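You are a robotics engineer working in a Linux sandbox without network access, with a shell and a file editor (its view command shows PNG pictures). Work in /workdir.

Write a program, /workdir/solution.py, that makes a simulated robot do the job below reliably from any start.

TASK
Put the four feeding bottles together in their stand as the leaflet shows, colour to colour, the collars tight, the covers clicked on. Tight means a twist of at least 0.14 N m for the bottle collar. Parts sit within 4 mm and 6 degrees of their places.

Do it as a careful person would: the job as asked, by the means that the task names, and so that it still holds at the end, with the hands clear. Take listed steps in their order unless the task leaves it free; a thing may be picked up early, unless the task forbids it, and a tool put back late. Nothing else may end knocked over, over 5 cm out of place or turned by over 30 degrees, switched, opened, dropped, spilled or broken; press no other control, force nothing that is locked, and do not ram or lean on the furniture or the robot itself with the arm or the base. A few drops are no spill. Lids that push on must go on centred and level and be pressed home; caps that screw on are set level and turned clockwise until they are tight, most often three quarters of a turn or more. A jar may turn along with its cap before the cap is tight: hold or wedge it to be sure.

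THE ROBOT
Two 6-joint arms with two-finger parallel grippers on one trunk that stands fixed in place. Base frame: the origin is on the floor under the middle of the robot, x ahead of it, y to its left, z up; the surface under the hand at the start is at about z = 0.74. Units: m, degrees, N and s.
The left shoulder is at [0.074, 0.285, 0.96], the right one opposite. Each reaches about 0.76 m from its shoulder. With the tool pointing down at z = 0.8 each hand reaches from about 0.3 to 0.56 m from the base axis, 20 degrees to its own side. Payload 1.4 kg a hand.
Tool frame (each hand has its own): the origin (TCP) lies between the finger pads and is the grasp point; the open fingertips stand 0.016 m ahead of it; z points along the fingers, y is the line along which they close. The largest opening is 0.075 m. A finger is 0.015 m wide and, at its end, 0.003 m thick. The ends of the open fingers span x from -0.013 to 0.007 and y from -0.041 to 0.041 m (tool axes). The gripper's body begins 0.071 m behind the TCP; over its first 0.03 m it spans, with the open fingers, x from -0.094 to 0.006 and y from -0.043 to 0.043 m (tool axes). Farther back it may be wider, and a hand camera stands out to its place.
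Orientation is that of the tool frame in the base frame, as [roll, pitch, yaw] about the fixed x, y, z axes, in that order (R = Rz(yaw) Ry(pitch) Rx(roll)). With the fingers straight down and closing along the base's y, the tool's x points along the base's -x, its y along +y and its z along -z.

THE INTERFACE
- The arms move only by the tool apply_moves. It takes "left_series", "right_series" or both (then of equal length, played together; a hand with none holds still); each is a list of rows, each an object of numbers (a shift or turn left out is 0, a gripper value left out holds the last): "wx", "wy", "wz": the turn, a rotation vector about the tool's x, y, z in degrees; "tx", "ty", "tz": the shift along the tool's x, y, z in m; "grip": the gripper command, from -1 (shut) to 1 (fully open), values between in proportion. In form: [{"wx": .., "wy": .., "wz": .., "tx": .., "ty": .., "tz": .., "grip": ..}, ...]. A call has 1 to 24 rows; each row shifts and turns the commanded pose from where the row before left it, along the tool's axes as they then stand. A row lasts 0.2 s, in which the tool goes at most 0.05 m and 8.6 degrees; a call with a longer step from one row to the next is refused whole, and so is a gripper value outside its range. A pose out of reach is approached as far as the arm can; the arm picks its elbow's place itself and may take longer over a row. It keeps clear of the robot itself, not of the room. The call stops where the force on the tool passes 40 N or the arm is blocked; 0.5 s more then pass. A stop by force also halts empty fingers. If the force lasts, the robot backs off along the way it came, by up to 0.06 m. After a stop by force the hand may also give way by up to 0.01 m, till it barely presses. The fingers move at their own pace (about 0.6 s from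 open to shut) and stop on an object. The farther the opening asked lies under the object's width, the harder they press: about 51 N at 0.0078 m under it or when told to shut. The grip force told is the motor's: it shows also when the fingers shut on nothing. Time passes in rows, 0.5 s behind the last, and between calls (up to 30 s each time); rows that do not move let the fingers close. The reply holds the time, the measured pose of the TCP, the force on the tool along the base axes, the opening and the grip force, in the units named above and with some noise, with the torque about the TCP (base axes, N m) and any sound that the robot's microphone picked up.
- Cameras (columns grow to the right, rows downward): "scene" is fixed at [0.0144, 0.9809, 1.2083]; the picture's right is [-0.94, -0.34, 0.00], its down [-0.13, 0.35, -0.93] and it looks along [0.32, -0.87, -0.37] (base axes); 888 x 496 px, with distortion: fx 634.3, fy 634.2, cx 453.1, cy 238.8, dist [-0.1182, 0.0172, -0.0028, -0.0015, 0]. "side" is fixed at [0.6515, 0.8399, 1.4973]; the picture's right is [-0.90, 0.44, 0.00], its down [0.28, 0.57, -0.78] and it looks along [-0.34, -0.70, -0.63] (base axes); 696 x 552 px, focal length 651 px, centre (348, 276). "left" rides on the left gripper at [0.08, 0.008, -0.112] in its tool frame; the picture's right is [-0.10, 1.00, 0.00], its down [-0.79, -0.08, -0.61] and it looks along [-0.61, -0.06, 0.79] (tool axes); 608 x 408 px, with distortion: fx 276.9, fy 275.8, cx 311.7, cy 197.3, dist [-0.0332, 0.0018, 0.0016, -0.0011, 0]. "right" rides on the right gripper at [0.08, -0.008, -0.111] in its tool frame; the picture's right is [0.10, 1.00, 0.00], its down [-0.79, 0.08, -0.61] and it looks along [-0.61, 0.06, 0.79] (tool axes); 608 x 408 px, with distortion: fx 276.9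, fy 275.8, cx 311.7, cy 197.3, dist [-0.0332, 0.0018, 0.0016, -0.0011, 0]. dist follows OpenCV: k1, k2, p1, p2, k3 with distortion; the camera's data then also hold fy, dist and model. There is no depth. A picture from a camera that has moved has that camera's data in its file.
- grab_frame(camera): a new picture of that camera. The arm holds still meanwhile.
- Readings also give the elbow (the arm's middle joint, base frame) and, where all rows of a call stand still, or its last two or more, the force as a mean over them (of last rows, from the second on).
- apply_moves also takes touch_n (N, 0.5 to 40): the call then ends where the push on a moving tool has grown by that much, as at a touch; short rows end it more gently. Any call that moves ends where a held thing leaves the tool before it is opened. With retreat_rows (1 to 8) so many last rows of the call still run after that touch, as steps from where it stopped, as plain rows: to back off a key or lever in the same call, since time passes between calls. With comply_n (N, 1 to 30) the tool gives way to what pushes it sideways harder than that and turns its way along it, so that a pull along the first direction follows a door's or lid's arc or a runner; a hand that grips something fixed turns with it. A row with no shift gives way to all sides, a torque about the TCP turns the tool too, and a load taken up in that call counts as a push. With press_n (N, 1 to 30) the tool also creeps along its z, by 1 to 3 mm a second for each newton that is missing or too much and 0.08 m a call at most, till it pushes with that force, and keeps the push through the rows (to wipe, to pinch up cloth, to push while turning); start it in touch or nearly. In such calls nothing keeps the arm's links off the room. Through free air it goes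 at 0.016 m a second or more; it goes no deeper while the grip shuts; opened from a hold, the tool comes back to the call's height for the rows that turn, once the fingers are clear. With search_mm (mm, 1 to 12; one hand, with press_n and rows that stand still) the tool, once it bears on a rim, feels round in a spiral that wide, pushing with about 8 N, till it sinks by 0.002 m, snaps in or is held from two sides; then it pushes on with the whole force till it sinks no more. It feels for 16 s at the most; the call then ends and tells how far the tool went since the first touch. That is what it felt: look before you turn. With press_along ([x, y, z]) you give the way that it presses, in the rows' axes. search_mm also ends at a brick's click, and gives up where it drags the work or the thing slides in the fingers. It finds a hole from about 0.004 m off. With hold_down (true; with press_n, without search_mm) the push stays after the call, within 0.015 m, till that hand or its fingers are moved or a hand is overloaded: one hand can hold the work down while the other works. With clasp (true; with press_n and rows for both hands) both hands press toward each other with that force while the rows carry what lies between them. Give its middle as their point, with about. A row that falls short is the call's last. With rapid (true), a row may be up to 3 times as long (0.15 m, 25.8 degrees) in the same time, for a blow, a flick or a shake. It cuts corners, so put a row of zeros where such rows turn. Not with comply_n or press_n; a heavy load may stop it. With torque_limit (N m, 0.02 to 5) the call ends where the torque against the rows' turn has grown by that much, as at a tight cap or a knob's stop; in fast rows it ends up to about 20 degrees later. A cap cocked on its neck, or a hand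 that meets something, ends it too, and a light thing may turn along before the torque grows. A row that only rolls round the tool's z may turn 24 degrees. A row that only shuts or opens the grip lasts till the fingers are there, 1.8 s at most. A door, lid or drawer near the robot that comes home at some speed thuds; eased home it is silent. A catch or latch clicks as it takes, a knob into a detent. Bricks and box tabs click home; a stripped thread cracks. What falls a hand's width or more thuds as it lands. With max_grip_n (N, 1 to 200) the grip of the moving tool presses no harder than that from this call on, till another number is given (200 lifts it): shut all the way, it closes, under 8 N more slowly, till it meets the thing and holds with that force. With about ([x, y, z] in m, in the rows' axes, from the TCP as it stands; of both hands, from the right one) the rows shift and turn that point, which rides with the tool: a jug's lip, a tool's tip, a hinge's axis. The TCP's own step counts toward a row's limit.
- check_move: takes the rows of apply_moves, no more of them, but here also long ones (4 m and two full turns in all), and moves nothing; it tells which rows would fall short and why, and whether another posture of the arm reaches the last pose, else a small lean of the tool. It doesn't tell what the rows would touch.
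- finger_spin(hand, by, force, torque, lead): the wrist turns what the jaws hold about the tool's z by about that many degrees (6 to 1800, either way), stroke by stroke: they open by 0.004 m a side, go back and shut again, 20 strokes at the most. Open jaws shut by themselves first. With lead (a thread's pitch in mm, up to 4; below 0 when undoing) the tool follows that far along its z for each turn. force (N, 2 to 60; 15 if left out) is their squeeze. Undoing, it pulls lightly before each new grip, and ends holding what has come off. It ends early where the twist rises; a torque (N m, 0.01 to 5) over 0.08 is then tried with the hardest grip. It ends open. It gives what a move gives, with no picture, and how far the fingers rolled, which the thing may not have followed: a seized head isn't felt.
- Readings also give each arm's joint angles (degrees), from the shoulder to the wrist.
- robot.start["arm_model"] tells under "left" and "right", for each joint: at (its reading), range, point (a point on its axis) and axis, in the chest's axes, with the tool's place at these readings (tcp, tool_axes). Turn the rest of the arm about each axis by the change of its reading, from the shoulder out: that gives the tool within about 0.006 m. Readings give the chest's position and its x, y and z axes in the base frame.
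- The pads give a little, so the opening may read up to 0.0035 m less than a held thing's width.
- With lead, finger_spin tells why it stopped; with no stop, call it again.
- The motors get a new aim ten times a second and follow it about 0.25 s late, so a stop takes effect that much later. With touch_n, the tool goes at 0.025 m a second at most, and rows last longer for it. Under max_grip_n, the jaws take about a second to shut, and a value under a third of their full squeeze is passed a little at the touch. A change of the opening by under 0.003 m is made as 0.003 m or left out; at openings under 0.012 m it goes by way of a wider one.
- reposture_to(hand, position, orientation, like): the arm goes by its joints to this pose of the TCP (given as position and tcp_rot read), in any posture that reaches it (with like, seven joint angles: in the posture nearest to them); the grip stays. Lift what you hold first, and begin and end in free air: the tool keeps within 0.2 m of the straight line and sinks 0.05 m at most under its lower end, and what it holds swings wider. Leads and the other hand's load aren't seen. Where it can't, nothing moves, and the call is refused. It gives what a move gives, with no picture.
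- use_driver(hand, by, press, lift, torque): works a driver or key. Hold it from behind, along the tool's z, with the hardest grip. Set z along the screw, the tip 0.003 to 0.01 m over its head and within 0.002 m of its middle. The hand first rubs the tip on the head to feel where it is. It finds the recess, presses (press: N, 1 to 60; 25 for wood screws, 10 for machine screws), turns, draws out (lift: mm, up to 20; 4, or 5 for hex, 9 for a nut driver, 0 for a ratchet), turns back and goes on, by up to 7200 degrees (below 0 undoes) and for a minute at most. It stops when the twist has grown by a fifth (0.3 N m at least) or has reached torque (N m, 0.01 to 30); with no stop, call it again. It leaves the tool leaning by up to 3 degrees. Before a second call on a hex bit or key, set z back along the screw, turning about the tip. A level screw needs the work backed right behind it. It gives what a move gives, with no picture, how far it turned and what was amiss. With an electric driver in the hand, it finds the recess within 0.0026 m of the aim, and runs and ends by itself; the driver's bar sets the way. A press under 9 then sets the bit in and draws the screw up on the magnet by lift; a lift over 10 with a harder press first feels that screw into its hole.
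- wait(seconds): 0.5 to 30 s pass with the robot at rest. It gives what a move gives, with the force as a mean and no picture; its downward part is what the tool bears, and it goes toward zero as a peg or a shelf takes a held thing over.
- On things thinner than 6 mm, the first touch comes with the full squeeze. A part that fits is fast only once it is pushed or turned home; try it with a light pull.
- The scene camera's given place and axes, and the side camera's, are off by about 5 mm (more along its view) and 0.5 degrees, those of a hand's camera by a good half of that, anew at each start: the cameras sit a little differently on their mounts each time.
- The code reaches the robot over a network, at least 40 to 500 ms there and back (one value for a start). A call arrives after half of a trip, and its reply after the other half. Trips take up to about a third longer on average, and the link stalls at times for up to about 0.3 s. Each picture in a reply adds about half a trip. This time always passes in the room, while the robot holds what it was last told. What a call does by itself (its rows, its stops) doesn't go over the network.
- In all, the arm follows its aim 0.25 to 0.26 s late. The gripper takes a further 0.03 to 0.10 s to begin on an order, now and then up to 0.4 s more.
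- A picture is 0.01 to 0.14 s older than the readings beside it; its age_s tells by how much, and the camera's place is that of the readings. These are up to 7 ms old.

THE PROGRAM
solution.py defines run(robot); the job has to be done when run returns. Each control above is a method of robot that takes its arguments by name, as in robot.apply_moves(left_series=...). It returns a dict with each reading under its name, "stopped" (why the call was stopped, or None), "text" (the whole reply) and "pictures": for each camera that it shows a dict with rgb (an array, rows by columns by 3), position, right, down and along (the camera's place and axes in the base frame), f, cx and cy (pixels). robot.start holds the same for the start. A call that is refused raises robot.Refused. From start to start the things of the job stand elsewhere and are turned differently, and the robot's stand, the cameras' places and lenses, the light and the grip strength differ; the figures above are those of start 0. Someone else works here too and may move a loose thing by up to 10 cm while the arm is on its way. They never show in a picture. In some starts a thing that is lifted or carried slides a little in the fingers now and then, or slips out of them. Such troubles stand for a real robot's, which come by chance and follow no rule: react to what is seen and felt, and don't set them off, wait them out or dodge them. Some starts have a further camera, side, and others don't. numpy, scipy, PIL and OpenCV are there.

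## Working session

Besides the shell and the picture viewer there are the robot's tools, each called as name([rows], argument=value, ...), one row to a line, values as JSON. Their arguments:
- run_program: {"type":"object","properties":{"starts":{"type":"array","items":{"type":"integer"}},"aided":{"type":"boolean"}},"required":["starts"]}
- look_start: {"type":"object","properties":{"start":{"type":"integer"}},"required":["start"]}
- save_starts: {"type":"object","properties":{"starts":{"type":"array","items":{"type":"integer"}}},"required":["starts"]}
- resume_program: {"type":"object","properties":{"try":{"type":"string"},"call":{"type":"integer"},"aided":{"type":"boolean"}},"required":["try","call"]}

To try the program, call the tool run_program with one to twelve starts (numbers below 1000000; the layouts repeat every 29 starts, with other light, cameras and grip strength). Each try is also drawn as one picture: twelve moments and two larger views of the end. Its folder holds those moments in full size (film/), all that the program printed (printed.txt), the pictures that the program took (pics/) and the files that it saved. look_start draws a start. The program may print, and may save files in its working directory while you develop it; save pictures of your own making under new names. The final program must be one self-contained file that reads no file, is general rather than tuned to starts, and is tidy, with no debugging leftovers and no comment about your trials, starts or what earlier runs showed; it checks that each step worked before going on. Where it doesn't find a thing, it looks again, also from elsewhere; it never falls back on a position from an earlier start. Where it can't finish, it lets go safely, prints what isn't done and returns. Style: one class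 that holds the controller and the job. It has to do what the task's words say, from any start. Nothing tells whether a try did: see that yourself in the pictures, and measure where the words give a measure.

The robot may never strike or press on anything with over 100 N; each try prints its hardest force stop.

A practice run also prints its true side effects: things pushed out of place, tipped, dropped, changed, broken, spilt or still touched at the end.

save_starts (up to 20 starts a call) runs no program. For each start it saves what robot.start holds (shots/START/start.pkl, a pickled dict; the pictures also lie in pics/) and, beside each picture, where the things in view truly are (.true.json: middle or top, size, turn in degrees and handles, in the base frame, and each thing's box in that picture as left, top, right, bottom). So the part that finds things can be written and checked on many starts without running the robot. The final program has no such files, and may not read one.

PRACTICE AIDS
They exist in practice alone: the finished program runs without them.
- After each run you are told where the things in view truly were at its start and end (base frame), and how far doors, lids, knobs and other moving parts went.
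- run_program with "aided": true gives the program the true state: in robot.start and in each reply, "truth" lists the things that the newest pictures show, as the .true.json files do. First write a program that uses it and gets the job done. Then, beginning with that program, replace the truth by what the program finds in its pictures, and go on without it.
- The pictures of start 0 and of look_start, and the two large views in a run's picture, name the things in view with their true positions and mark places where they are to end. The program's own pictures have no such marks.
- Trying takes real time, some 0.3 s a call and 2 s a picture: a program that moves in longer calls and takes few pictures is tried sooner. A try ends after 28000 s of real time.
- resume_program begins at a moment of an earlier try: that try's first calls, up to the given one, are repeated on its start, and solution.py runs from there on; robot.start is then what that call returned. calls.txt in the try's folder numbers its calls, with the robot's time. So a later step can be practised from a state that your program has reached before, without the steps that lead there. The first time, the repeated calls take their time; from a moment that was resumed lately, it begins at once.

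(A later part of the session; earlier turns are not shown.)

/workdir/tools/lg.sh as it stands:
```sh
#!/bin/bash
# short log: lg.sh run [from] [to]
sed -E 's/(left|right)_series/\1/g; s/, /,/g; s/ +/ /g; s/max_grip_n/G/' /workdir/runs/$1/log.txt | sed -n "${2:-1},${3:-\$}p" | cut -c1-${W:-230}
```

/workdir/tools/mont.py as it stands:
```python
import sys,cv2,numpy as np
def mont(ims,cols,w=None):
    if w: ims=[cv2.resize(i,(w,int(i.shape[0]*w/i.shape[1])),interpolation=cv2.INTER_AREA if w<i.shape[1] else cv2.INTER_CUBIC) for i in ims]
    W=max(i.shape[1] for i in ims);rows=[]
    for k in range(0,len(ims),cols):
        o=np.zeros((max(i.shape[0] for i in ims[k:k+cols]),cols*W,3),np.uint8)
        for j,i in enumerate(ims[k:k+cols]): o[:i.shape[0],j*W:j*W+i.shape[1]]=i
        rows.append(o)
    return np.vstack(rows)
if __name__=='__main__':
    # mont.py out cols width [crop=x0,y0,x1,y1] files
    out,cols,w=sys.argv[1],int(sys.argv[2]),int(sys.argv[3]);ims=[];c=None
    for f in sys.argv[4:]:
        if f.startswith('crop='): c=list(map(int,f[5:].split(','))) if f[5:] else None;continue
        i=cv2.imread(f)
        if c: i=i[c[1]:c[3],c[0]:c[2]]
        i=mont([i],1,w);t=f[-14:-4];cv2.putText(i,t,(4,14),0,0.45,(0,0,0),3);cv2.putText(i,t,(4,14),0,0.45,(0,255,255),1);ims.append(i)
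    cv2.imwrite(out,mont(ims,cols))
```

View /workdir/v/a.jpg

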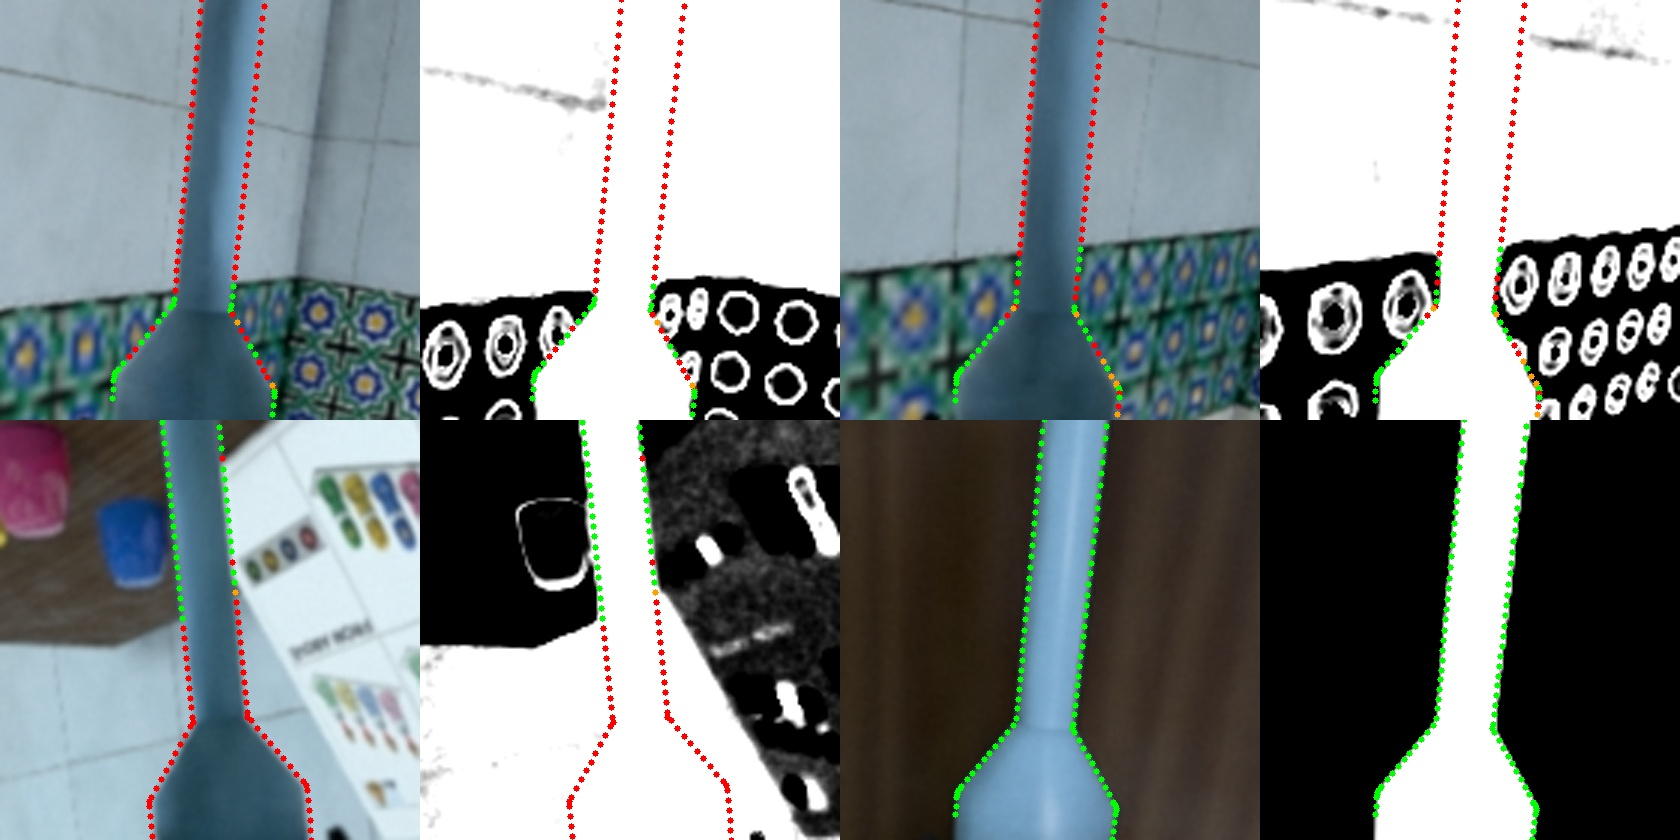

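```bash
cd /workdir; f(){ grep -vE "^  #|^CHECK|TRUTH" runs/025_start$1/log.txt | sed -n "/STEP $2/,\$p" | head -$3 | sed -E 's/ +/ /g' | cut -c1-170; echo; }; f 2 teat 62
```

```text
STEP teat1y ring pink setbacks 0 t 151 cpu 21 [370.31 283.52 740. ] [0. 0. 1.]
 PLAN 2.6 teat1y left h14 z [ 0.15 -0.09 -0.98] lean 10 None cpu 0.7
 look 36 #107 left rinp100 botp74 botb96 boty100 venp100 teay91 coly100 covy100
 look 37 #110 left rinp100 botp85 botb98 venp100 teay89 coly100 covy97
 look 38 #115 left rinp100 botp81 botb84 venp100 teay86 coly100 covy100
 HOLD teat1y [ 4.54 0.49 21.48] [-17.96 -0.87 -98.37] m0.86 s0.62 g20.8
 look 39 #117 left rinp100 rinb92 riny98 ring100 botp84 boty100 venp65 venp90 venp100 teay95 teay87 teay100 covp88 covg100
 HOLD teat1y [ 5. 0.54 21.18] [-19.85 -0.62 -98.01] m0.88 s0.64 g21.1
 look 40 #120 left rinp100 rinb91 riny98 ring98 botp83 boty96 venp62 venp85 venp100 teay95 teay84 teay100 covp87 covg100
 HOLD teat1y [ 5.2 0.59 20.4 ] [-18.53 -0.78 -98.26] m0.84 s0.63 g20.8
 LETGO teat1y [ 1.03 -0.47 6.48] [ -0.6 0.2 100. ]
 look 41 #127 left rinp100 rinb89 riny96 ring98 botp82 boty98 venp72 venp89 venp100 teay95 teay90 teay97 covp88 covg100
 look 42 #129 left rinb97 riny98 ring91 botp92 venp58 venp75 teay96 teay93 colb48 coly96 covp91 covy88
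 look 43 #131 left botp94 botb100 boty100 botg95 venp84 venp98 venp89 teay96
 look 44 #133 left botp100 botb98 boty96 botg96 venp92 venp82 venp100 teay67
 VERIFY teat1y [ 1.7 -4.62 4.37] [ 17.16 -11.3 97.87] m0.68 s1.00
TROUBLE teat1y RuntimeError('the teat does not sit in its place') ['bring', 'verify', 'verify']
STEP teat1y ring pink setbacks 1 t 190 cpu 25 [463.31 203.68 878.61] [ 0.17 -0.11 0.98]
 PLAN 2.7 teat1y left h14 z [ 0.24 -0.03 -0.97] lean 25 None cpu 0.5
 look 45 #138 left rinp100 rinb95 riny98 ring98 botp84 boty98 venp52 venp100 venp100 teay97 teay100 coly100 covp78 covy94 covg100
 look 46 #142 left rinp100 rinb92 riny98 ring100 botp87 boty98 venp58 venp92 venp100 teay97 teay94 covp90 covg97
 look 47 #147 left rinp100 rinb94 riny97 ring98 botp86 boty100 venp66 venp88 venp100 teay95 teay33 teay100 covp84 covg100
 HOLD teat1y [ 7.32 0. 18.72] [-42.19 0. -90.66] m0.33 s0.75 g26.1
TROUBLE teat1y RuntimeError('it does not show in the fingers') ['bring', 'pick', 'check_hold', 'check_hold']
 look 48 #150 left rinp100 rinb91 riny93 ring98 botp80 boty95 venp76 venp93 venp100 teay100 teay31 coly100 covp81 covy86 covg100
 HOLD teat1y [ 7.32 0. 18.72] [-42.19 0. -90.66] m0.31 s0.75 g26.1
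 look 49 #152 left rinb89 riny100 ring100 venp60 venp96 teay81 teay29 colg61 covp93
 HOLD teat1y [ 7.32 0. 18.72] [-42.19 0. -90.66] m0.29 s0.74 g26.1
 look 50 #156 left rinb87 riny100 ring93 venp56 venp92 teay83 teay34 colg41 covp92
 HOLD teat1y [ 7.32 0. 18.72] [-42.19 0. -90.66] m0.34 s0.75 g26.1
 LETGO teat1y [ 148.59 -17.36 -132.51] [ -0.18 0.36 100. ]
 look 51 #164 left rinb96 riny100 ring93 venp54 venp100 teay82 teay91 colg66 covp96
STEP teat1y ring pink setbacks 2 t 227 cpu 33 [610.7 190.47 740.1 ] [0. 0. 1.]
 PLAN 2.8 teat1y left h14 z [ 0.47 0.17 -0.87] lean 30 None cpu 0.3
 look 52 #168 left botp97 boty100 venp85 venp100 teay97
 look 53 #171 left boty100 venp81 venp88 teay94
 look 54 #178 left boty100 venp90 teay58
 HOLD teat1y [ 7.7 0.25 19.13] [-55.6 -0.81 -83.12] m0.58 s0.76 g27.4 SLID [-0.46 0.14 0.31] 4
 look 55 #180 left rinb96 riny98 ring98 botp100 boty98 venp76 venp79 venp100 teay100 teay68 teay97 covp94
 HOLD teat1y [ 8.33 0.19 18.74] [-58.22 -0.84 -81.3 ] m0.69 s0.76 g27.4
 look 56 #185 left rinb95 riny98 ring98 botp93 boty100 venp76 venp76 venp100 teay93 teay68 teay97 covp90
 HOLD teat1y [ 8.7 0.2 18.32] [-59.27 -0.92 -80.54] m0.69 s0.77 g27.4
 LETGO teat1y [ 3.58 -0.81 3.11] [-1.7 0.34 99.98]
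 look 57 #193 left rinb95 riny98 ring96 botp94 boty97 venp63 venp76 venp100 teay100 teay73 teay95 covp92
 look 58 #195 left botp97 botb95 boty100 botg95 venp86 venp98 venp95 teay91
 look 59 #197 left rinb91 riny96 ring90 botp97 venp93 venp84 teay96 teay95 colb40 coly98 covp89 covy90
 look 60 #199 left rinp100 rinb91 riny96 ring100 botp78 boty100 venp100 venp85 venp100 teay95 teay96 colp97 coly100 covp100 covy93 covg94
 VERIFY teat1y [ 3.59 -0.08 5.79] [24.22 -5.72 96.85] m0.97 s1.00
TROUBLE teat1y RuntimeError('the teat does not sit in its place') ['bring', 'verify', 'verify']
STEP teat1y ring pink setbacks 3 t 267 cpu 37 [463.83 208.7 880.19] [ 0.24 -0.06 0.97]
 PLAN 2.8 teat1y left h14 z [ 0.27 -0.03 -0.96] lean 30 None cpu 0.5
 look 61 #204 left rinp95 rinb88 riny98 ring100 botp83 boty96 venp41 venp88 venp100 teay97 teay96 covp83 covg85
 look 62 #207 left rinp100 rinb96 riny95 ring98 botp82 boty100 venp52 venp80 venp100 teay97 teay95 teay100 covp87
 look 63 #212 left rinp97 rinb93 riny97 ring98 botp89 boty96 venp54 venp86 venp100 teay100 teay88 teay100 covp87
 HOLD teat1y [ 7.05 0.28 20.33] [-53.44 -0.46 -84.52] m0.89 s0.61 g20.8
 look 64 #214 left rinp100 rinb93 riny100 ring98 botp92 boty100 venp83 venp75 venp100 teay100 teay58 teay97 covp88
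 HOLD teat1y [ 7.35 0.36 20.56] [-56.79 -0.75 -82.31] m0.58 s0.61 g20.8
 look 65 #217 left rinp100 rinb98 riny98 ring100 botp90 boty100 venp84 venp75 venp100 teay100 teay68 teay95 covp90
 HOLD teat1y [ 7.42 0.27 20.4 ] [-56.32 -0.93 -82.62] m0.69 s0.59 g21.1
 LETGO teat1y [ 3.47 -1.19 5.49] [-1.06 0.34 99.99]
 look 66 #224 left rinb91 riny100 ring96 botp97 boty100 venp63 venp82 venp100 teay100 teay0 teay100 covp88
 look 67 #226 left rinp91 rinb94 riny96 ring96 botp82 venp94 venp100 teay100 teay0 colb44 coly100 covp88 covy100
```

```bash
cd /workdir; python3 tools/mont.py v/a.jpg 4 450 crop=400,150,850,600 runs/025_start2/d/{035,038,039,040,041,047,054,056,057,060,065,066}.jpg; grep -vE "^  #|^CHECK|TRUTH" runs/025_start2/log.txt | grep -E "VERIFY|LETGO|STEP" | sed -E 's/ +/ /g' | cut -c1-120 | head -30; grep -h -E "LETGO teat|VERIFY teat|LETGO vent|VERIFY vent" runs/025_start{3,4,9,10,11,13,14,15,16,17}/log.txt | sed -E 's/ +/ /g' | paste - - | cut -c1-170
```

```text
STEP bottle0p ring pink setbacks 0 t 79 cpu 16 [480.89 530.51 739.98] [0. 0. 1.]
 LETGO bottle0p [-0.87 0.46 0.29] [ 0.3 0.32 100. ]
 VERIFY bottle0p [-0.88 0.15 -0.05] [ 0.34 0.02 100. ] m0.86 s0.67
STEP vent0p ring pink setbacks 0 t 117 cpu 19 [319.23 21.75 744.38] [0.52 0.84 0.14]
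 LETGO vent0p [ 2.32 -0.82 5.8 ] [-1.43 0.92 99.99]
 VERIFY vent0p [-0.64 0.24 -0.08] [ 4.25 1.5 99.9 ] m1.00 s0.23
STEP teat1y ring pink setbacks 0 t 151 cpu 21 [370.31 283.52 740. ] [0. 0. 1.]
 LETGO teat1y [ 1.03 -0.47 6.48] [ -0.6 0.2 100. ]
 VERIFY teat1y [ 1.7 -4.62 4.37] [ 17.16 -11.3 97.87] m0.68 s1.00
STEP teat1y ring pink setbacks 1 t 190 cpu 25 [463.31 203.68 878.61] [ 0.17 -0.11 0.98]
 LETGO teat1y [ 148.59 -17.36 -132.51] [ -0.18 0.36 100. ]
STEP teat1y ring pink setbacks 2 t 227 cpu 33 [610.7 190.47 740.1 ] [0. 0. 1.]
 LETGO teat1y [ 3.58 -0.81 3.11] [-1.7 0.34 99.98]
 VERIFY teat1y [ 3.59 -0.08 5.79] [24.22 -5.72 96.85] m0.97 s1.00
STEP teat1y ring pink setbacks 3 t 267 cpu 37 [463.83 208.7 880.19] [ 0.24 -0.06 0.97]
 LETGO teat1y [ 3.47 -1.19 5.49] [-1.06 0.34 99.99]
 VERIFY teat1y [-0. -0. -0.] [ 0.35 0.22 100. ] m0.00 s1.00
STEP teat1y ring pink setbacks 4 t 303 cpu 42 [461.11 209.04 874.41] [0. 0. 1.]
STEP teat1y ring pink setbacks 5 t 317 cpu 45 [589.14 101.68 757.59] [-0.77 -0.51 -0.38]
STEP teat1y ring pink setbacks 6 t 328 cpu 51 [589.14 101.68 757.59] [-0.77 -0.51 -0.38]
 LETGO teat1y [ 0.71 -1.12 5. ] [ 0.27 -0.46 100. ]
 VERIFY teat1y [-0.4 -1.3 0.16] [-4.78 -9.53 99.43] m0.95 s1.00
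STEP collar0p ring pink setbacks 0 t 361 cpu 53 [ 377.35 -260.93 739.95] [0. 0. 1.]
 LETGO collar0p [-0.85 0.22 0.6 ] [ 0.65 -0.23 100. ]
 VERIFY collar0p [-0.98 0.21 1.11] [ 0.94 0.14 100. ] m0.96 s0.72
 VERIFY teat1y [-0.25 -1.27 -0.68] [ 0.21 0.34 100. ] m0.98 s0.56
 VERIFY collar0p [-0.64 -0.39 -2.64] [-1.63 -0.88 99.98] m0.92 s0.63
 LETGO vent1p [ 2.96 -2.6 8.89] [-1.18 1.12 99.99]	 VERIFY vent1p [ 0.81 0.41 -0.23] [ 1.54 0.44 99.99] m0.73 s0.32
 LETGO teat1y [0.09 0.09 6.35] [ 0.18 0.36 100. ]	 VERIFY teat1y [-1.32 -0.31 0.44] [ 0.84 -0.86 99.99] m0.87 s0.83
 VERIFY teat1y [-0.63 -0.65 -0.59] [ 0.41 1.33 99.99] m0.75 s0.52	 LETGO vent0p [ 2.49 -3.48 8.84] [-0.6 1.74 99.98]
 VERIFY vent0p [0.81 0.39 0.54] [-0.81 2.59 99.96] m0.91 s0.35	 LETGO teat1y [ 0.18 -0.45 3.3 ] [ 0.68 -0.12 100. ]
 VERIFY teat1y [-0.54 -0.43 1.01] [ 1.24 -0.07 99.99] m0.99 s1.00	 VERIFY teat1y [ 0.63 -0.75 -0.68] [ 0.93 0.76 99.99] m0.92 s0.50
 LETGO vent3p [ 4.04 -1.78 5.2 ] [-1.74 0.31 99.98]	 VERIFY vent3p [-0.71 -0.33 0.11] [ 0.4 0.29 100. ] m0.87 s0.33
 LETGO teat1y [ 0.44 -0.39 3.1 ] [ 0.32 -0.26 100. ]	 VERIFY teat1y [-0.41 -0.34 1.91] [ 7.51 -2.7 99.68] m0.93 s1.00
 VERIFY teat1y [ 0.24 -0.84 0.57] [ 4.63 -0.86 99.89] m0.54 s0.54	 LETGO vent3p [-147.91 224.99 -42.95] [69.91 69.96 14.73]
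 LETGO vent3p [-159.1 256.84 -41.23] [98.85 -0.32 15.12]	 LETGO vent3p [-160.6 256.68 -40.72] [98.96 0.47 14.36]
 LETGO vent3p [-160.11 256.28 -40.98] [98.93 0.19 14.58]	 LETGO vent3p [ 2.75 -0.6 6.91] [-1.32 -0.12 99.99]
 VERIFY vent3p [-2.19 0.36 1.41] [-1.62 2.97 99.94] m0.70 s0.45	 LETGO teat0y [-0.11 -0.49 3.96] [ -0.37 0.19 100. ]
 VERIFY teat0y [-0.94 -0.48 0.4 ] [ 0.02 -0.36 100. ] m0.74 s1.00	 VERIFY teat0y [-0.66 -0.53 -0.23] [ 0.29 0.62 100. ] m0.90 s0.54
 LETGO vent0p [2.46 2.17 9.62] [-1.49 -1.56 99.98]	 VERIFY vent0p [-0.25 0.61 0.79] [-0.55 1.25 99.99] m0.89 s1.00
 LETGO teat0y [0.05 0.19 4.14] [ -0.51 0.15 100. ]	 VERIFY teat0y [-0.48 0.25 0.93] [ 0.9 -0.85 99.99] m0.93 s1.00
 VERIFY teat0y [ 0.43 -0.78 -0.88] [ 1.29 0.51 99.99] m0.93 s0.54	 LETGO vent1p [ 3.12 -4.79 6.57] [-0.92 1.26 99.99]
 VERIFY vent1p [0.56 0.43 0.33] [-0.8 0.71 99.99] m0.84 s0.33	 LETGO teat1y [0.69 0.88 7.07] [ -0.74 0.29 100. ]
 VERIFY teat1y [ 1.45 -3.07 2.22] [10.27 -5.15 99.34] m0.72 s1.00	 VERIFY teat1y [-1.02 0.4 0.32] [ -0.44 -0.14 100. ] m0.90 s0.55
 LETGO vent2p [3.76 0.55 6.87] [-1.69 0.21 99.99]	 VERIFY vent2p [ 0.19 -0.66 0.32] [ 0.08 -0.01 100. ] m0.93 s0.32
 LETGO teat0y [-0.61 -0.4 7.39] [ 0.09 0.48 100. ]	 VERIFY teat0y [-0.93 -0.67 0.85] [ 0.97 -0.4 99.99] m0.72 s1.00
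 VERIFY teat0y [ 0.05 -0.5 -0.69] [ 0.74 -0.32 100. ] m0.86 s0.52	 LETGO vent1p [-0.27 1.96 5.49] [ -0.53 -0.54 100. ]
 VERIFY vent1p [0.36 0.68 0.71] [ 0.25 0.29 100. ] m0.80 s0.23	 LETGO teat2y [0.49 0.44 3.85] [ 0.24 0.49 100. ]
 VERIFY teat2y [-0.43 -0.49 0.78] [ 0.81 0.99 99.99] m0.89 s1.00	 VERIFY teat2y [ 0.55 0.71 -1.18] [ 0.63 -0.66 100. ] m0.92 s0.43
 LETGO vent2p [0.74 1.78 3.56] [ -0.05 -0.97 100. ]	 VERIFY vent2p [-0.62 0.48 -0.1 ] [ 3.92 -1.34 99.91] m0.66 s0.18
 LETGO teat1y [ 0.99 -0.56 4.18] [ -0.14 0.22 100. ]	 VERIFY teat1y [-0.8 1.31 0.84] [ 0.91 -0.31 100. ] m0.99 s1.00
 VERIFY teat1y [ 0.42 0.59 -0.79] [ 0.5 -0.22 100. ] m0.81 s0.53	 LETGO vent3p [ 4.56 -1.68 7.98] [-1.92 0.63 99.98]
 VERIFY vent3p [-0.11 -0.25 -0.05] [ -0.01 0.43 100. ] m0.83 s0.34	 LETGO teat0y [-0.16 0.16 3.38] [ 0.11 0.05 100. ]
 VERIFY teat0y [-0.88 0.27 0.33] [ 1.67 -0.59 99.98] m0.96 s1.00	 VERIFY teat0y [ 0.26 -0. -0.97] [ 0.65 -0.13 100. ] m0.86 s0.53
```

View /workdir/v/a.jpg

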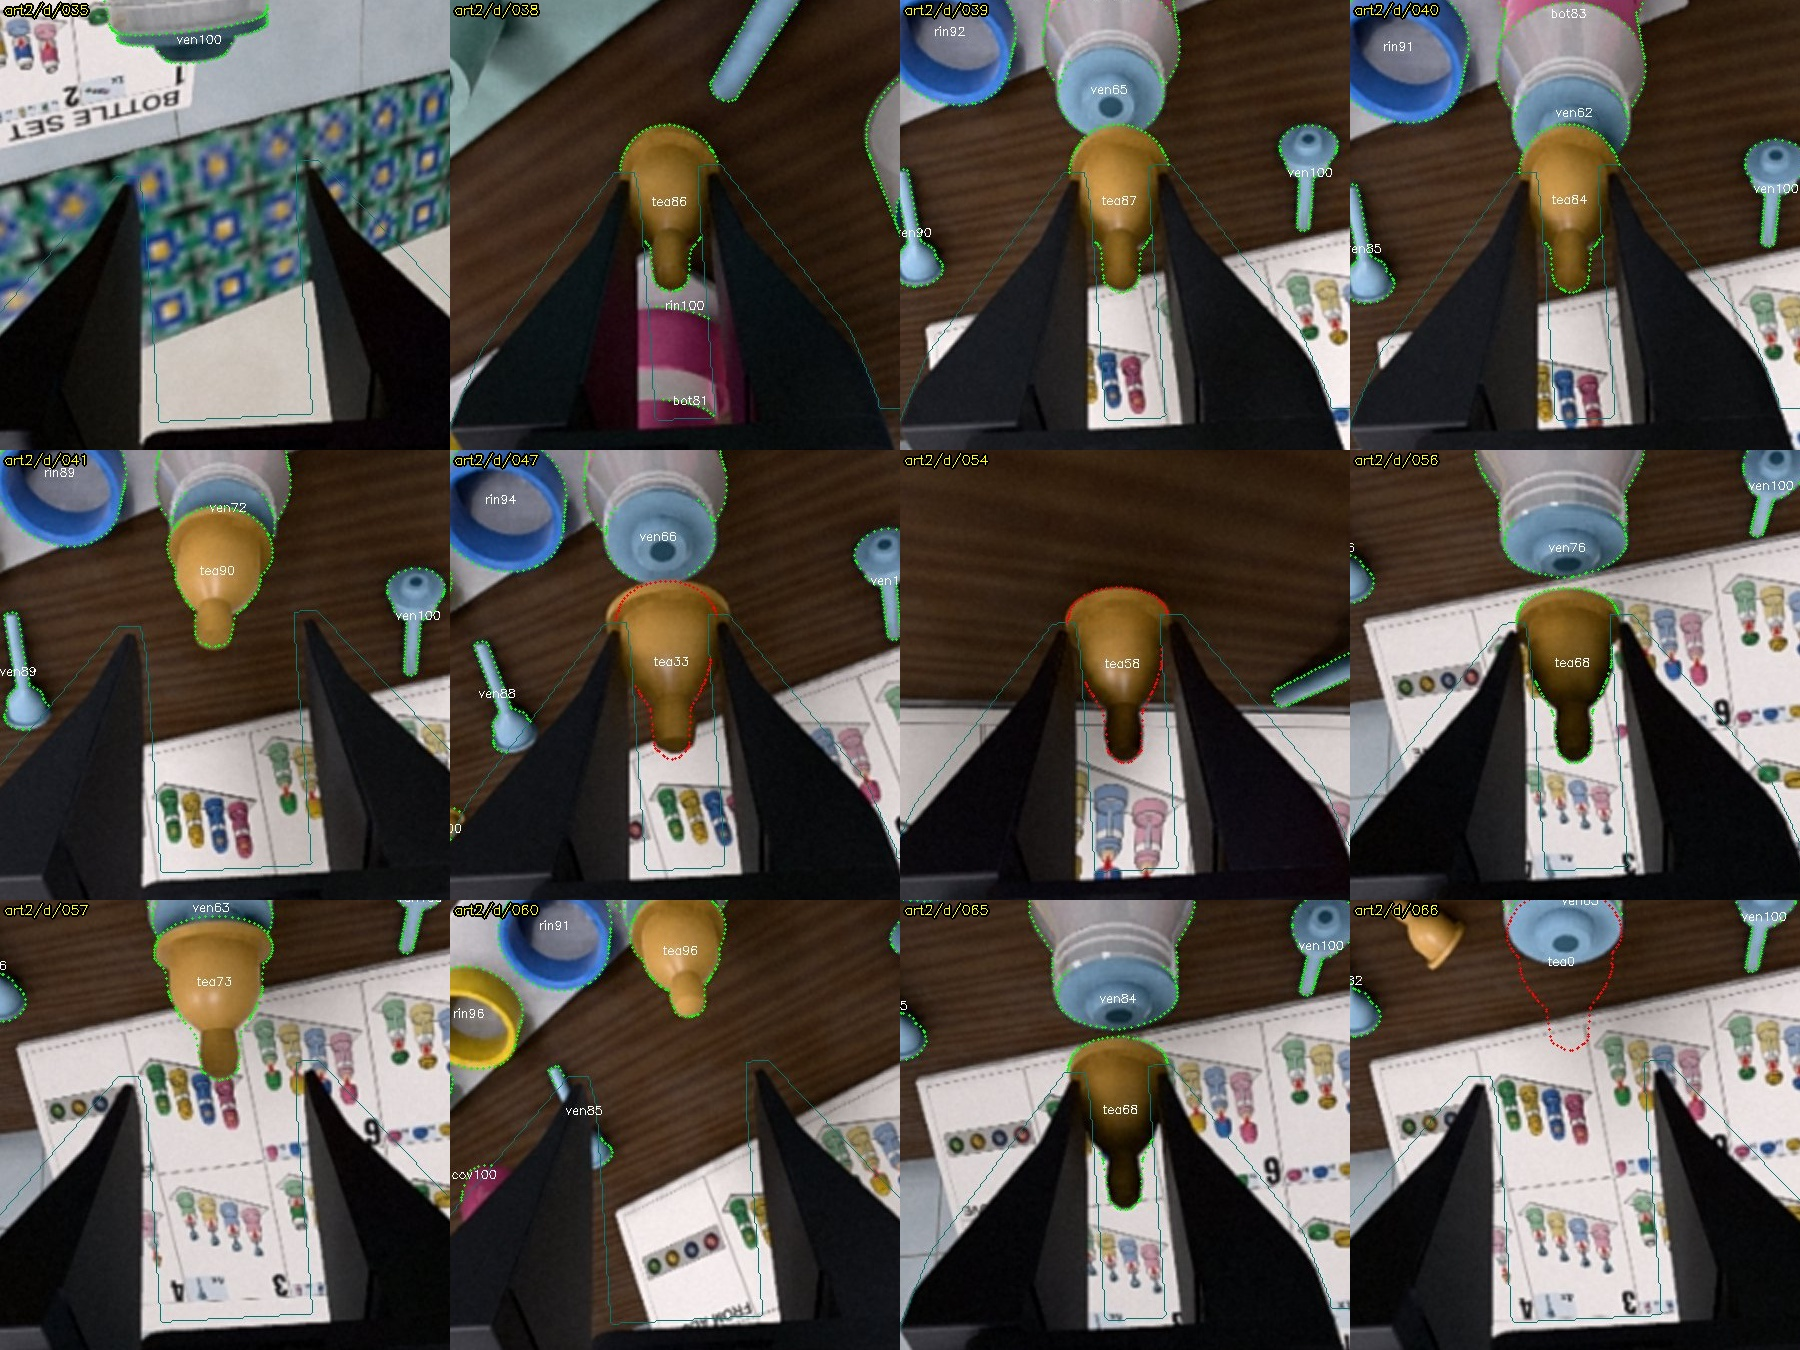

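```bash
cd /workdir; W=200 tools/lg.sh 025_start2 | sed -n '/#118 /,/#127 /p' | cut -c1-170; echo;  W=200 tools/lg.sh 025_start2 | sed -n '/#216 /,/#224 /p' | cut -c1-170; n=$(grep -n "LETGO teat" runs/025_start4/log.txt | cut -d: -f1); echo; W=170 tools/lg.sh 025_start4 $((n-7)) $((n+2))
```

```text
 #118 171.0 left=1 [0.4768,0.197,0.935] [-176.7,14.8,170.0] F[1.9,0.7,-0.1] T[-0.04,-0.05,-0.08] g20.8/7
 #119 172.0 left=2 [0.476,0.1973,0.9164] [-176.6,14.7,170.0] F[0.4,-0.3,2.1] T[-0.02,0.04,-0.01] g20.8/8
 look 40 #120 left rinp100 rinb91 riny98 ring98 botp83 boty96 venp62 venp85 venp100 teay95 teay84 teay100 covp87 covg100
 HOLD teat1y [ 5.2 0.59 20.4 ] [-18.53 -0.78 -98.26] m0.84 s0.63 g20.8
 #121 173.3 left=1 [0.4755,0.1973,0.9124] [-176.7,14.3,169.9] F[-6.8,2.1,-2.0] T[-0.03,-0.03,-0.05] g20.8/8
 #122 174.3 left=2 [0.4776,0.1964,0.9046] [-176.6,14.5,169.9] F[1.4,-0.4,3.6] T[0.03,0.06,-0.01] g21.1/8
 #123 175.5 left=3 [0.4777,0.1969,0.9029] [-176.7,14.7,170.1] F[-0.3,-0.5,5.2] T[0.07,0.09,-0.03] g20.8/8
 #124 176.5 left=2 [0.4771,0.1967,0.9041] [-176.7,14.6,170.0] F[-1.7,0.9,-0.2] T[-0.01,0.01,-0.01] g21.1/7
 LETGO teat1y [ 1.03 -0.47 6.48] [ -0.6 0.2 100. ]
 #125 177.5 left=1 G=200 [0.4771,0.1967,0.901] [-176.7,14.0,170.1] F[-1.6,0.8,-0.6] T[0.03,-0.01,0.03] g45.9/0
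 #126 178.7 left=3 [0.4776,0.1971,0.943] [-176.8,13.7,170.1] F[-0.3,-0.4,-0.5] T[-0.01,-0.01,0.03] g45.9/0
 look 41 #127 left rinp100 rinb89 riny96 ring98 botp82 boty98 venp72 venp89 venp100 teay95 teay90 teay97 covp88 covg100

 #216 283.5 left=2 [0.469,0.1991,0.9252] [-176.2,38.6,171.1] F[-1.0,-0.2,0.7] T[0.02,0.06,0.01] g21.1/7
 look 65 #217 left rinp100 rinb98 riny98 ring100 botp90 boty100 venp84 venp75 venp100 teay100 teay68 teay95 covp90
 HOLD teat1y [ 7.42 0.27 20.4 ] [-56.32 -0.93 -82.62] m0.69 s0.59 g21.1
 #218 285.3 left=1 [0.4687,0.1992,0.9184] [-176.2,37.8,171.1] F[-3.5,1.6,-0.7] T[-0.03,-0.04,-0.01] g21.1/8
 #219 286.3 left=2 [0.4725,0.1994,0.9093] [-176.2,38.3,171.3] F[-3.9,1.2,0.8] T[0.02,0.01,0.02] g21.1/8
 #220 287.5 left=3 [0.4721,0.1988,0.9075] [-176.4,38.5,171.1] F[-0.6,0.1,6.1] T[0.02,0.05,-0.01] g20.8/7
 #221 288.5 left=2 [0.4722,0.1979,0.9095] [-176.2,38.5,171.0] F[-0.6,0.5,-0.3] T[0.01,-0.09,-0.05] g20.8/8
 LETGO teat1y [ 3.47 -1.19 5.49] [-1.06 0.34 99.99]
 #222 289.5 left=1 G=200 [0.4716,0.1989,0.9082] [-176.3,38.3,171.0] F[-0.5,0.1,0.5] T[-0.03,-0.07,0.0] g45.9/0 heard: thud heard=thud
 #223 290.7 left=3 [0.4708,0.2006,0.9505] [-176.3,37.5,171.1] F[3.8,-0.9,0.0] T[0.06,0.08,0.05] g45.9/0
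 look 66 #224 left rinb91 riny100 ring96 botp97 boty100 venp63 venp82 venp100 teay100 teay0 teay100 covp88

 #117 180.5 right=2 [0.4623,-0.0852,0.9156] [178.7,17.2,170.2] F[3.5,2.8,0.6] T[-0.03,0.05,-0.03] g21.5/6
 look 40 #118 right rinp100 rinb87 riny92 ring94 botp88 boty90 venp66 venp92 teay92 teay100 colg100 covp95 covy85 covg100
 HOLD teat1y [ 7.19 -0.53 21.11] [-29.66 -0.08 -95.5 ] m0.93 s0.65 g21.5
 #119 181.7 right=1 [0.4615,-0.0854,0.9126] [178.9,17.1,170.2] F[1.6,0.7,-0.2] T[-0.03,0.02,-0.01] g21.5/6
 #120 182.9 right=3 [0.4609,-0.0857,0.901] [178.5,16.9,170.1] F[1.4,1.3,0.4] T[-0.04,0.03,0.01] g21.5/6
 #121 184.1 right=3 [0.4607,-0.0854,0.8999] [178.6,16.8,170.2] F[1.2,0.1,4.2] T[0.02,0.02,0.0] g21.5/6
 #122 185.1 right=2 [0.4611,-0.086,0.9009] [178.7,16.7,170.3] F[4.4,2.9,0.3] T[-0.08,0.03,-0.09] g21.5/6
 LETGO teat1y [ 0.18 -0.45 3.3 ] [ 0.68 -0.12 100. ]
 #123 186.5 right=1 G=200 [0.4607,-0.0855,0.9006] [178.7,16.7,170.4] F[-0.5,0.5,0.3] T[-0.04,0.0,-0.01] g46.4/0
 #124 187.7 right=3 [0.4603,-0.0866,0.943] [178.9,16.5,170.4] F[-2.3,-2.1,-1.2] T[-0.01,-0.03,-0.01] g46.4/0
```

```bash
cd /workdir; grep -h "max_grip_n=6 " runs/025_start*/log.txt runs/024*/log.txt | sed -E 's/.*\] (g[0-9./]+).*/\1/' | tr '\n' ' '; echo; grep -h "max_grip_n=10 " runs/024*/log.txt | sed -E 's/.*\] (g[0-9./]+).*/\1/' | tr '\n' ' '; echo; W=170 tools/lg.sh 025_start2 | sed -n '/#173 /,/#192 /p' | grep -v look | cut -c1-130;  python3 tools/mont.py v/a.jpg 4 450 crop=230,130,380,300 $(ls runs/025_start2/pics/*left.png | sed -n '38,39p;48p;55,57p')
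```

```text
g22.6/12 g20.2/10 g23.6/4 g23.4/4 g22.2/11 g23.5/4 g21.6/10 g23.4/4 g21.8/8 g28.1/8 g23.8/14 g29.0/4 g23.2/3 g22.2/10 g22.0/5 g20.8/1 g27.8/14 g22.4/11 g20.5/15 g23.2/4 g21.6/8 g23.5/3 g21.3/8 g23.5/4 g22.1/19 g21.9/8 g21.6/10 g21.9/7 g21.6/6 g21.9/6 g22.1/5 g21.6/6 g23.0/10 g21.6/7 g21.9/6 g22.4/8 g20.8/24 g20.0/2 g20.5/2 g21.9/9 g20.0/2 g21.6/7 g22.7/4 g21.9/10 g20.3/25 g20.5/1 g22.4/11 g23.8/3 g22.1/10 g23.5/18 g22.7/4 g21.9/9 g21.9/10 g22.4/9 g21.9/9 g23.2/11 g20.8/2 g27.8/6 
g46.5/7 g46.3/8 g46.8/7 g46.7/7 g46.7/7 g46.4/9 g45.4/8 g46.7/6 g46.7/7 g46.7/7 
 #173 235.5 left=1 [0.6234,0.1792,0.7709] [-175.0,32.2,-157.9] F[-2.7,0.4,-0.2] T[0.02,-0.02,0.01] g46.2/0
 #174 236.3 left=1 [0.6242,0.1794,0.7704] [-175.0,32.2,-157.9] F[-1.1,-0.7,-0.3] T[0.02,0.01,0.06] g46.2/0
 #175 237.2 left=1 [0.6241,0.1798,0.7701] [-175.4,32.1,-158.1] F[5.7,-1.6,-0.9] T[0.03,0.02,0.05] g46.2/0
 #176 239.0 left=1 G=6 [0.6229,0.1785,0.7674] [-175.7,31.9,-158.6] F[3.1,-1.1,0.4] T[-0.05,0.03,-0.02] g28.1/8
 #177 240.2 left=3 [0.6205,0.1784,0.7886] [-176.4,31.1,-159.0] F[-0.3,-0.3,-0.8] T[0.01,-0.02,0.0] g27.4/5
 HOLD teat1y [ 7.7 0.25 19.13] [-55.6 -0.81 -83.12] m0.58 s0.76 g27.4 SLID [-0.46 0.14 0.31] 4
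 #179 243.8 left=11 [0.4728,0.1986,0.9428] [-176.4,38.3,170.6] F[-3.5,1.3,-1.9] T[0.05,-0.06,-0.08] g27.4/5
 HOLD teat1y [ 8.33 0.19 18.74] [-58.22 -0.84 -81.3 ] m0.69 s0.76 g27.4
 #181 245.4 left=1 [0.4686,0.2019,0.935] [-176.9,38.5,170.9] F[2.8,0.2,0.8] T[-0.02,0.04,-0.01] g27.4/4
 #182 246.2 left=1 [0.4691,0.2021,0.9369] [-176.8,39.1,170.6] F[1.6,-0.9,1.3] T[0.02,0.06,0.1] g27.4/5
 #183 247.0 left=1 [0.4691,0.2008,0.9372] [-176.8,39.1,170.5] F[-0.8,-0.9,-0.5] T[-0.06,0.01,-0.01] g27.4/4
 #184 248.0 left=2 [0.4706,0.1995,0.9239] [-176.3,39.9,171.1] F[1.0,0.1,0.0] T[-0.02,0.05,-0.05] g27.4/5
 HOLD teat1y [ 8.7 0.2 18.32] [-59.27 -0.92 -80.54] m0.69 s0.77 g27.4
 #186 249.7 left=1 [0.4704,0.1995,0.9212] [-176.3,40.0,171.1] F[0.3,0.3,1.0] T[0.02,-0.01,-0.01] g27.4/5
 #187 250.5 left=1 [0.4703,0.1998,0.9189] [-176.3,39.9,171.1] F[0.2,0.1,0.9] T[-0.01,-0.01,-0.01] g27.4/5
 #188 251.7 left=3 [0.4714,0.1994,0.9079] [-176.2,40.7,170.8] F[-3.3,0.6,1.3] T[-0.01,-0.02,-0.07] g27.4/5
 #189 253.0 left=3 [0.4711,0.2003,0.9053] [-176.3,40.8,170.8] F[-4.2,1.1,4.6] T[0.09,-0.08,0.08] g27.4/5
 #190 254.0 left=2 [0.4733,0.1987,0.9067] [-176.3,41.0,170.7] F[-2.5,0.8,-0.7] T[-0.01,-0.07,-0.01] g27.4/5
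 LETGO teat1y [ 3.58 -0.81 3.11] [-1.7 0.34 99.98]
 #191 255.0 left=1 G=200 [0.4728,0.1986,0.9066] [-176.3,40.9,170.7] F[0.2,0.8,0.7] T[-0.06,-0.02,0.01] g46.5/0
 #192 256.2 left=3 [0.4738,0.1981,0.9464] [-176.3,40.4,170.6] F[5.3,0.3,0.4] T[0.05,0.09,0.07] g46.5/0
```

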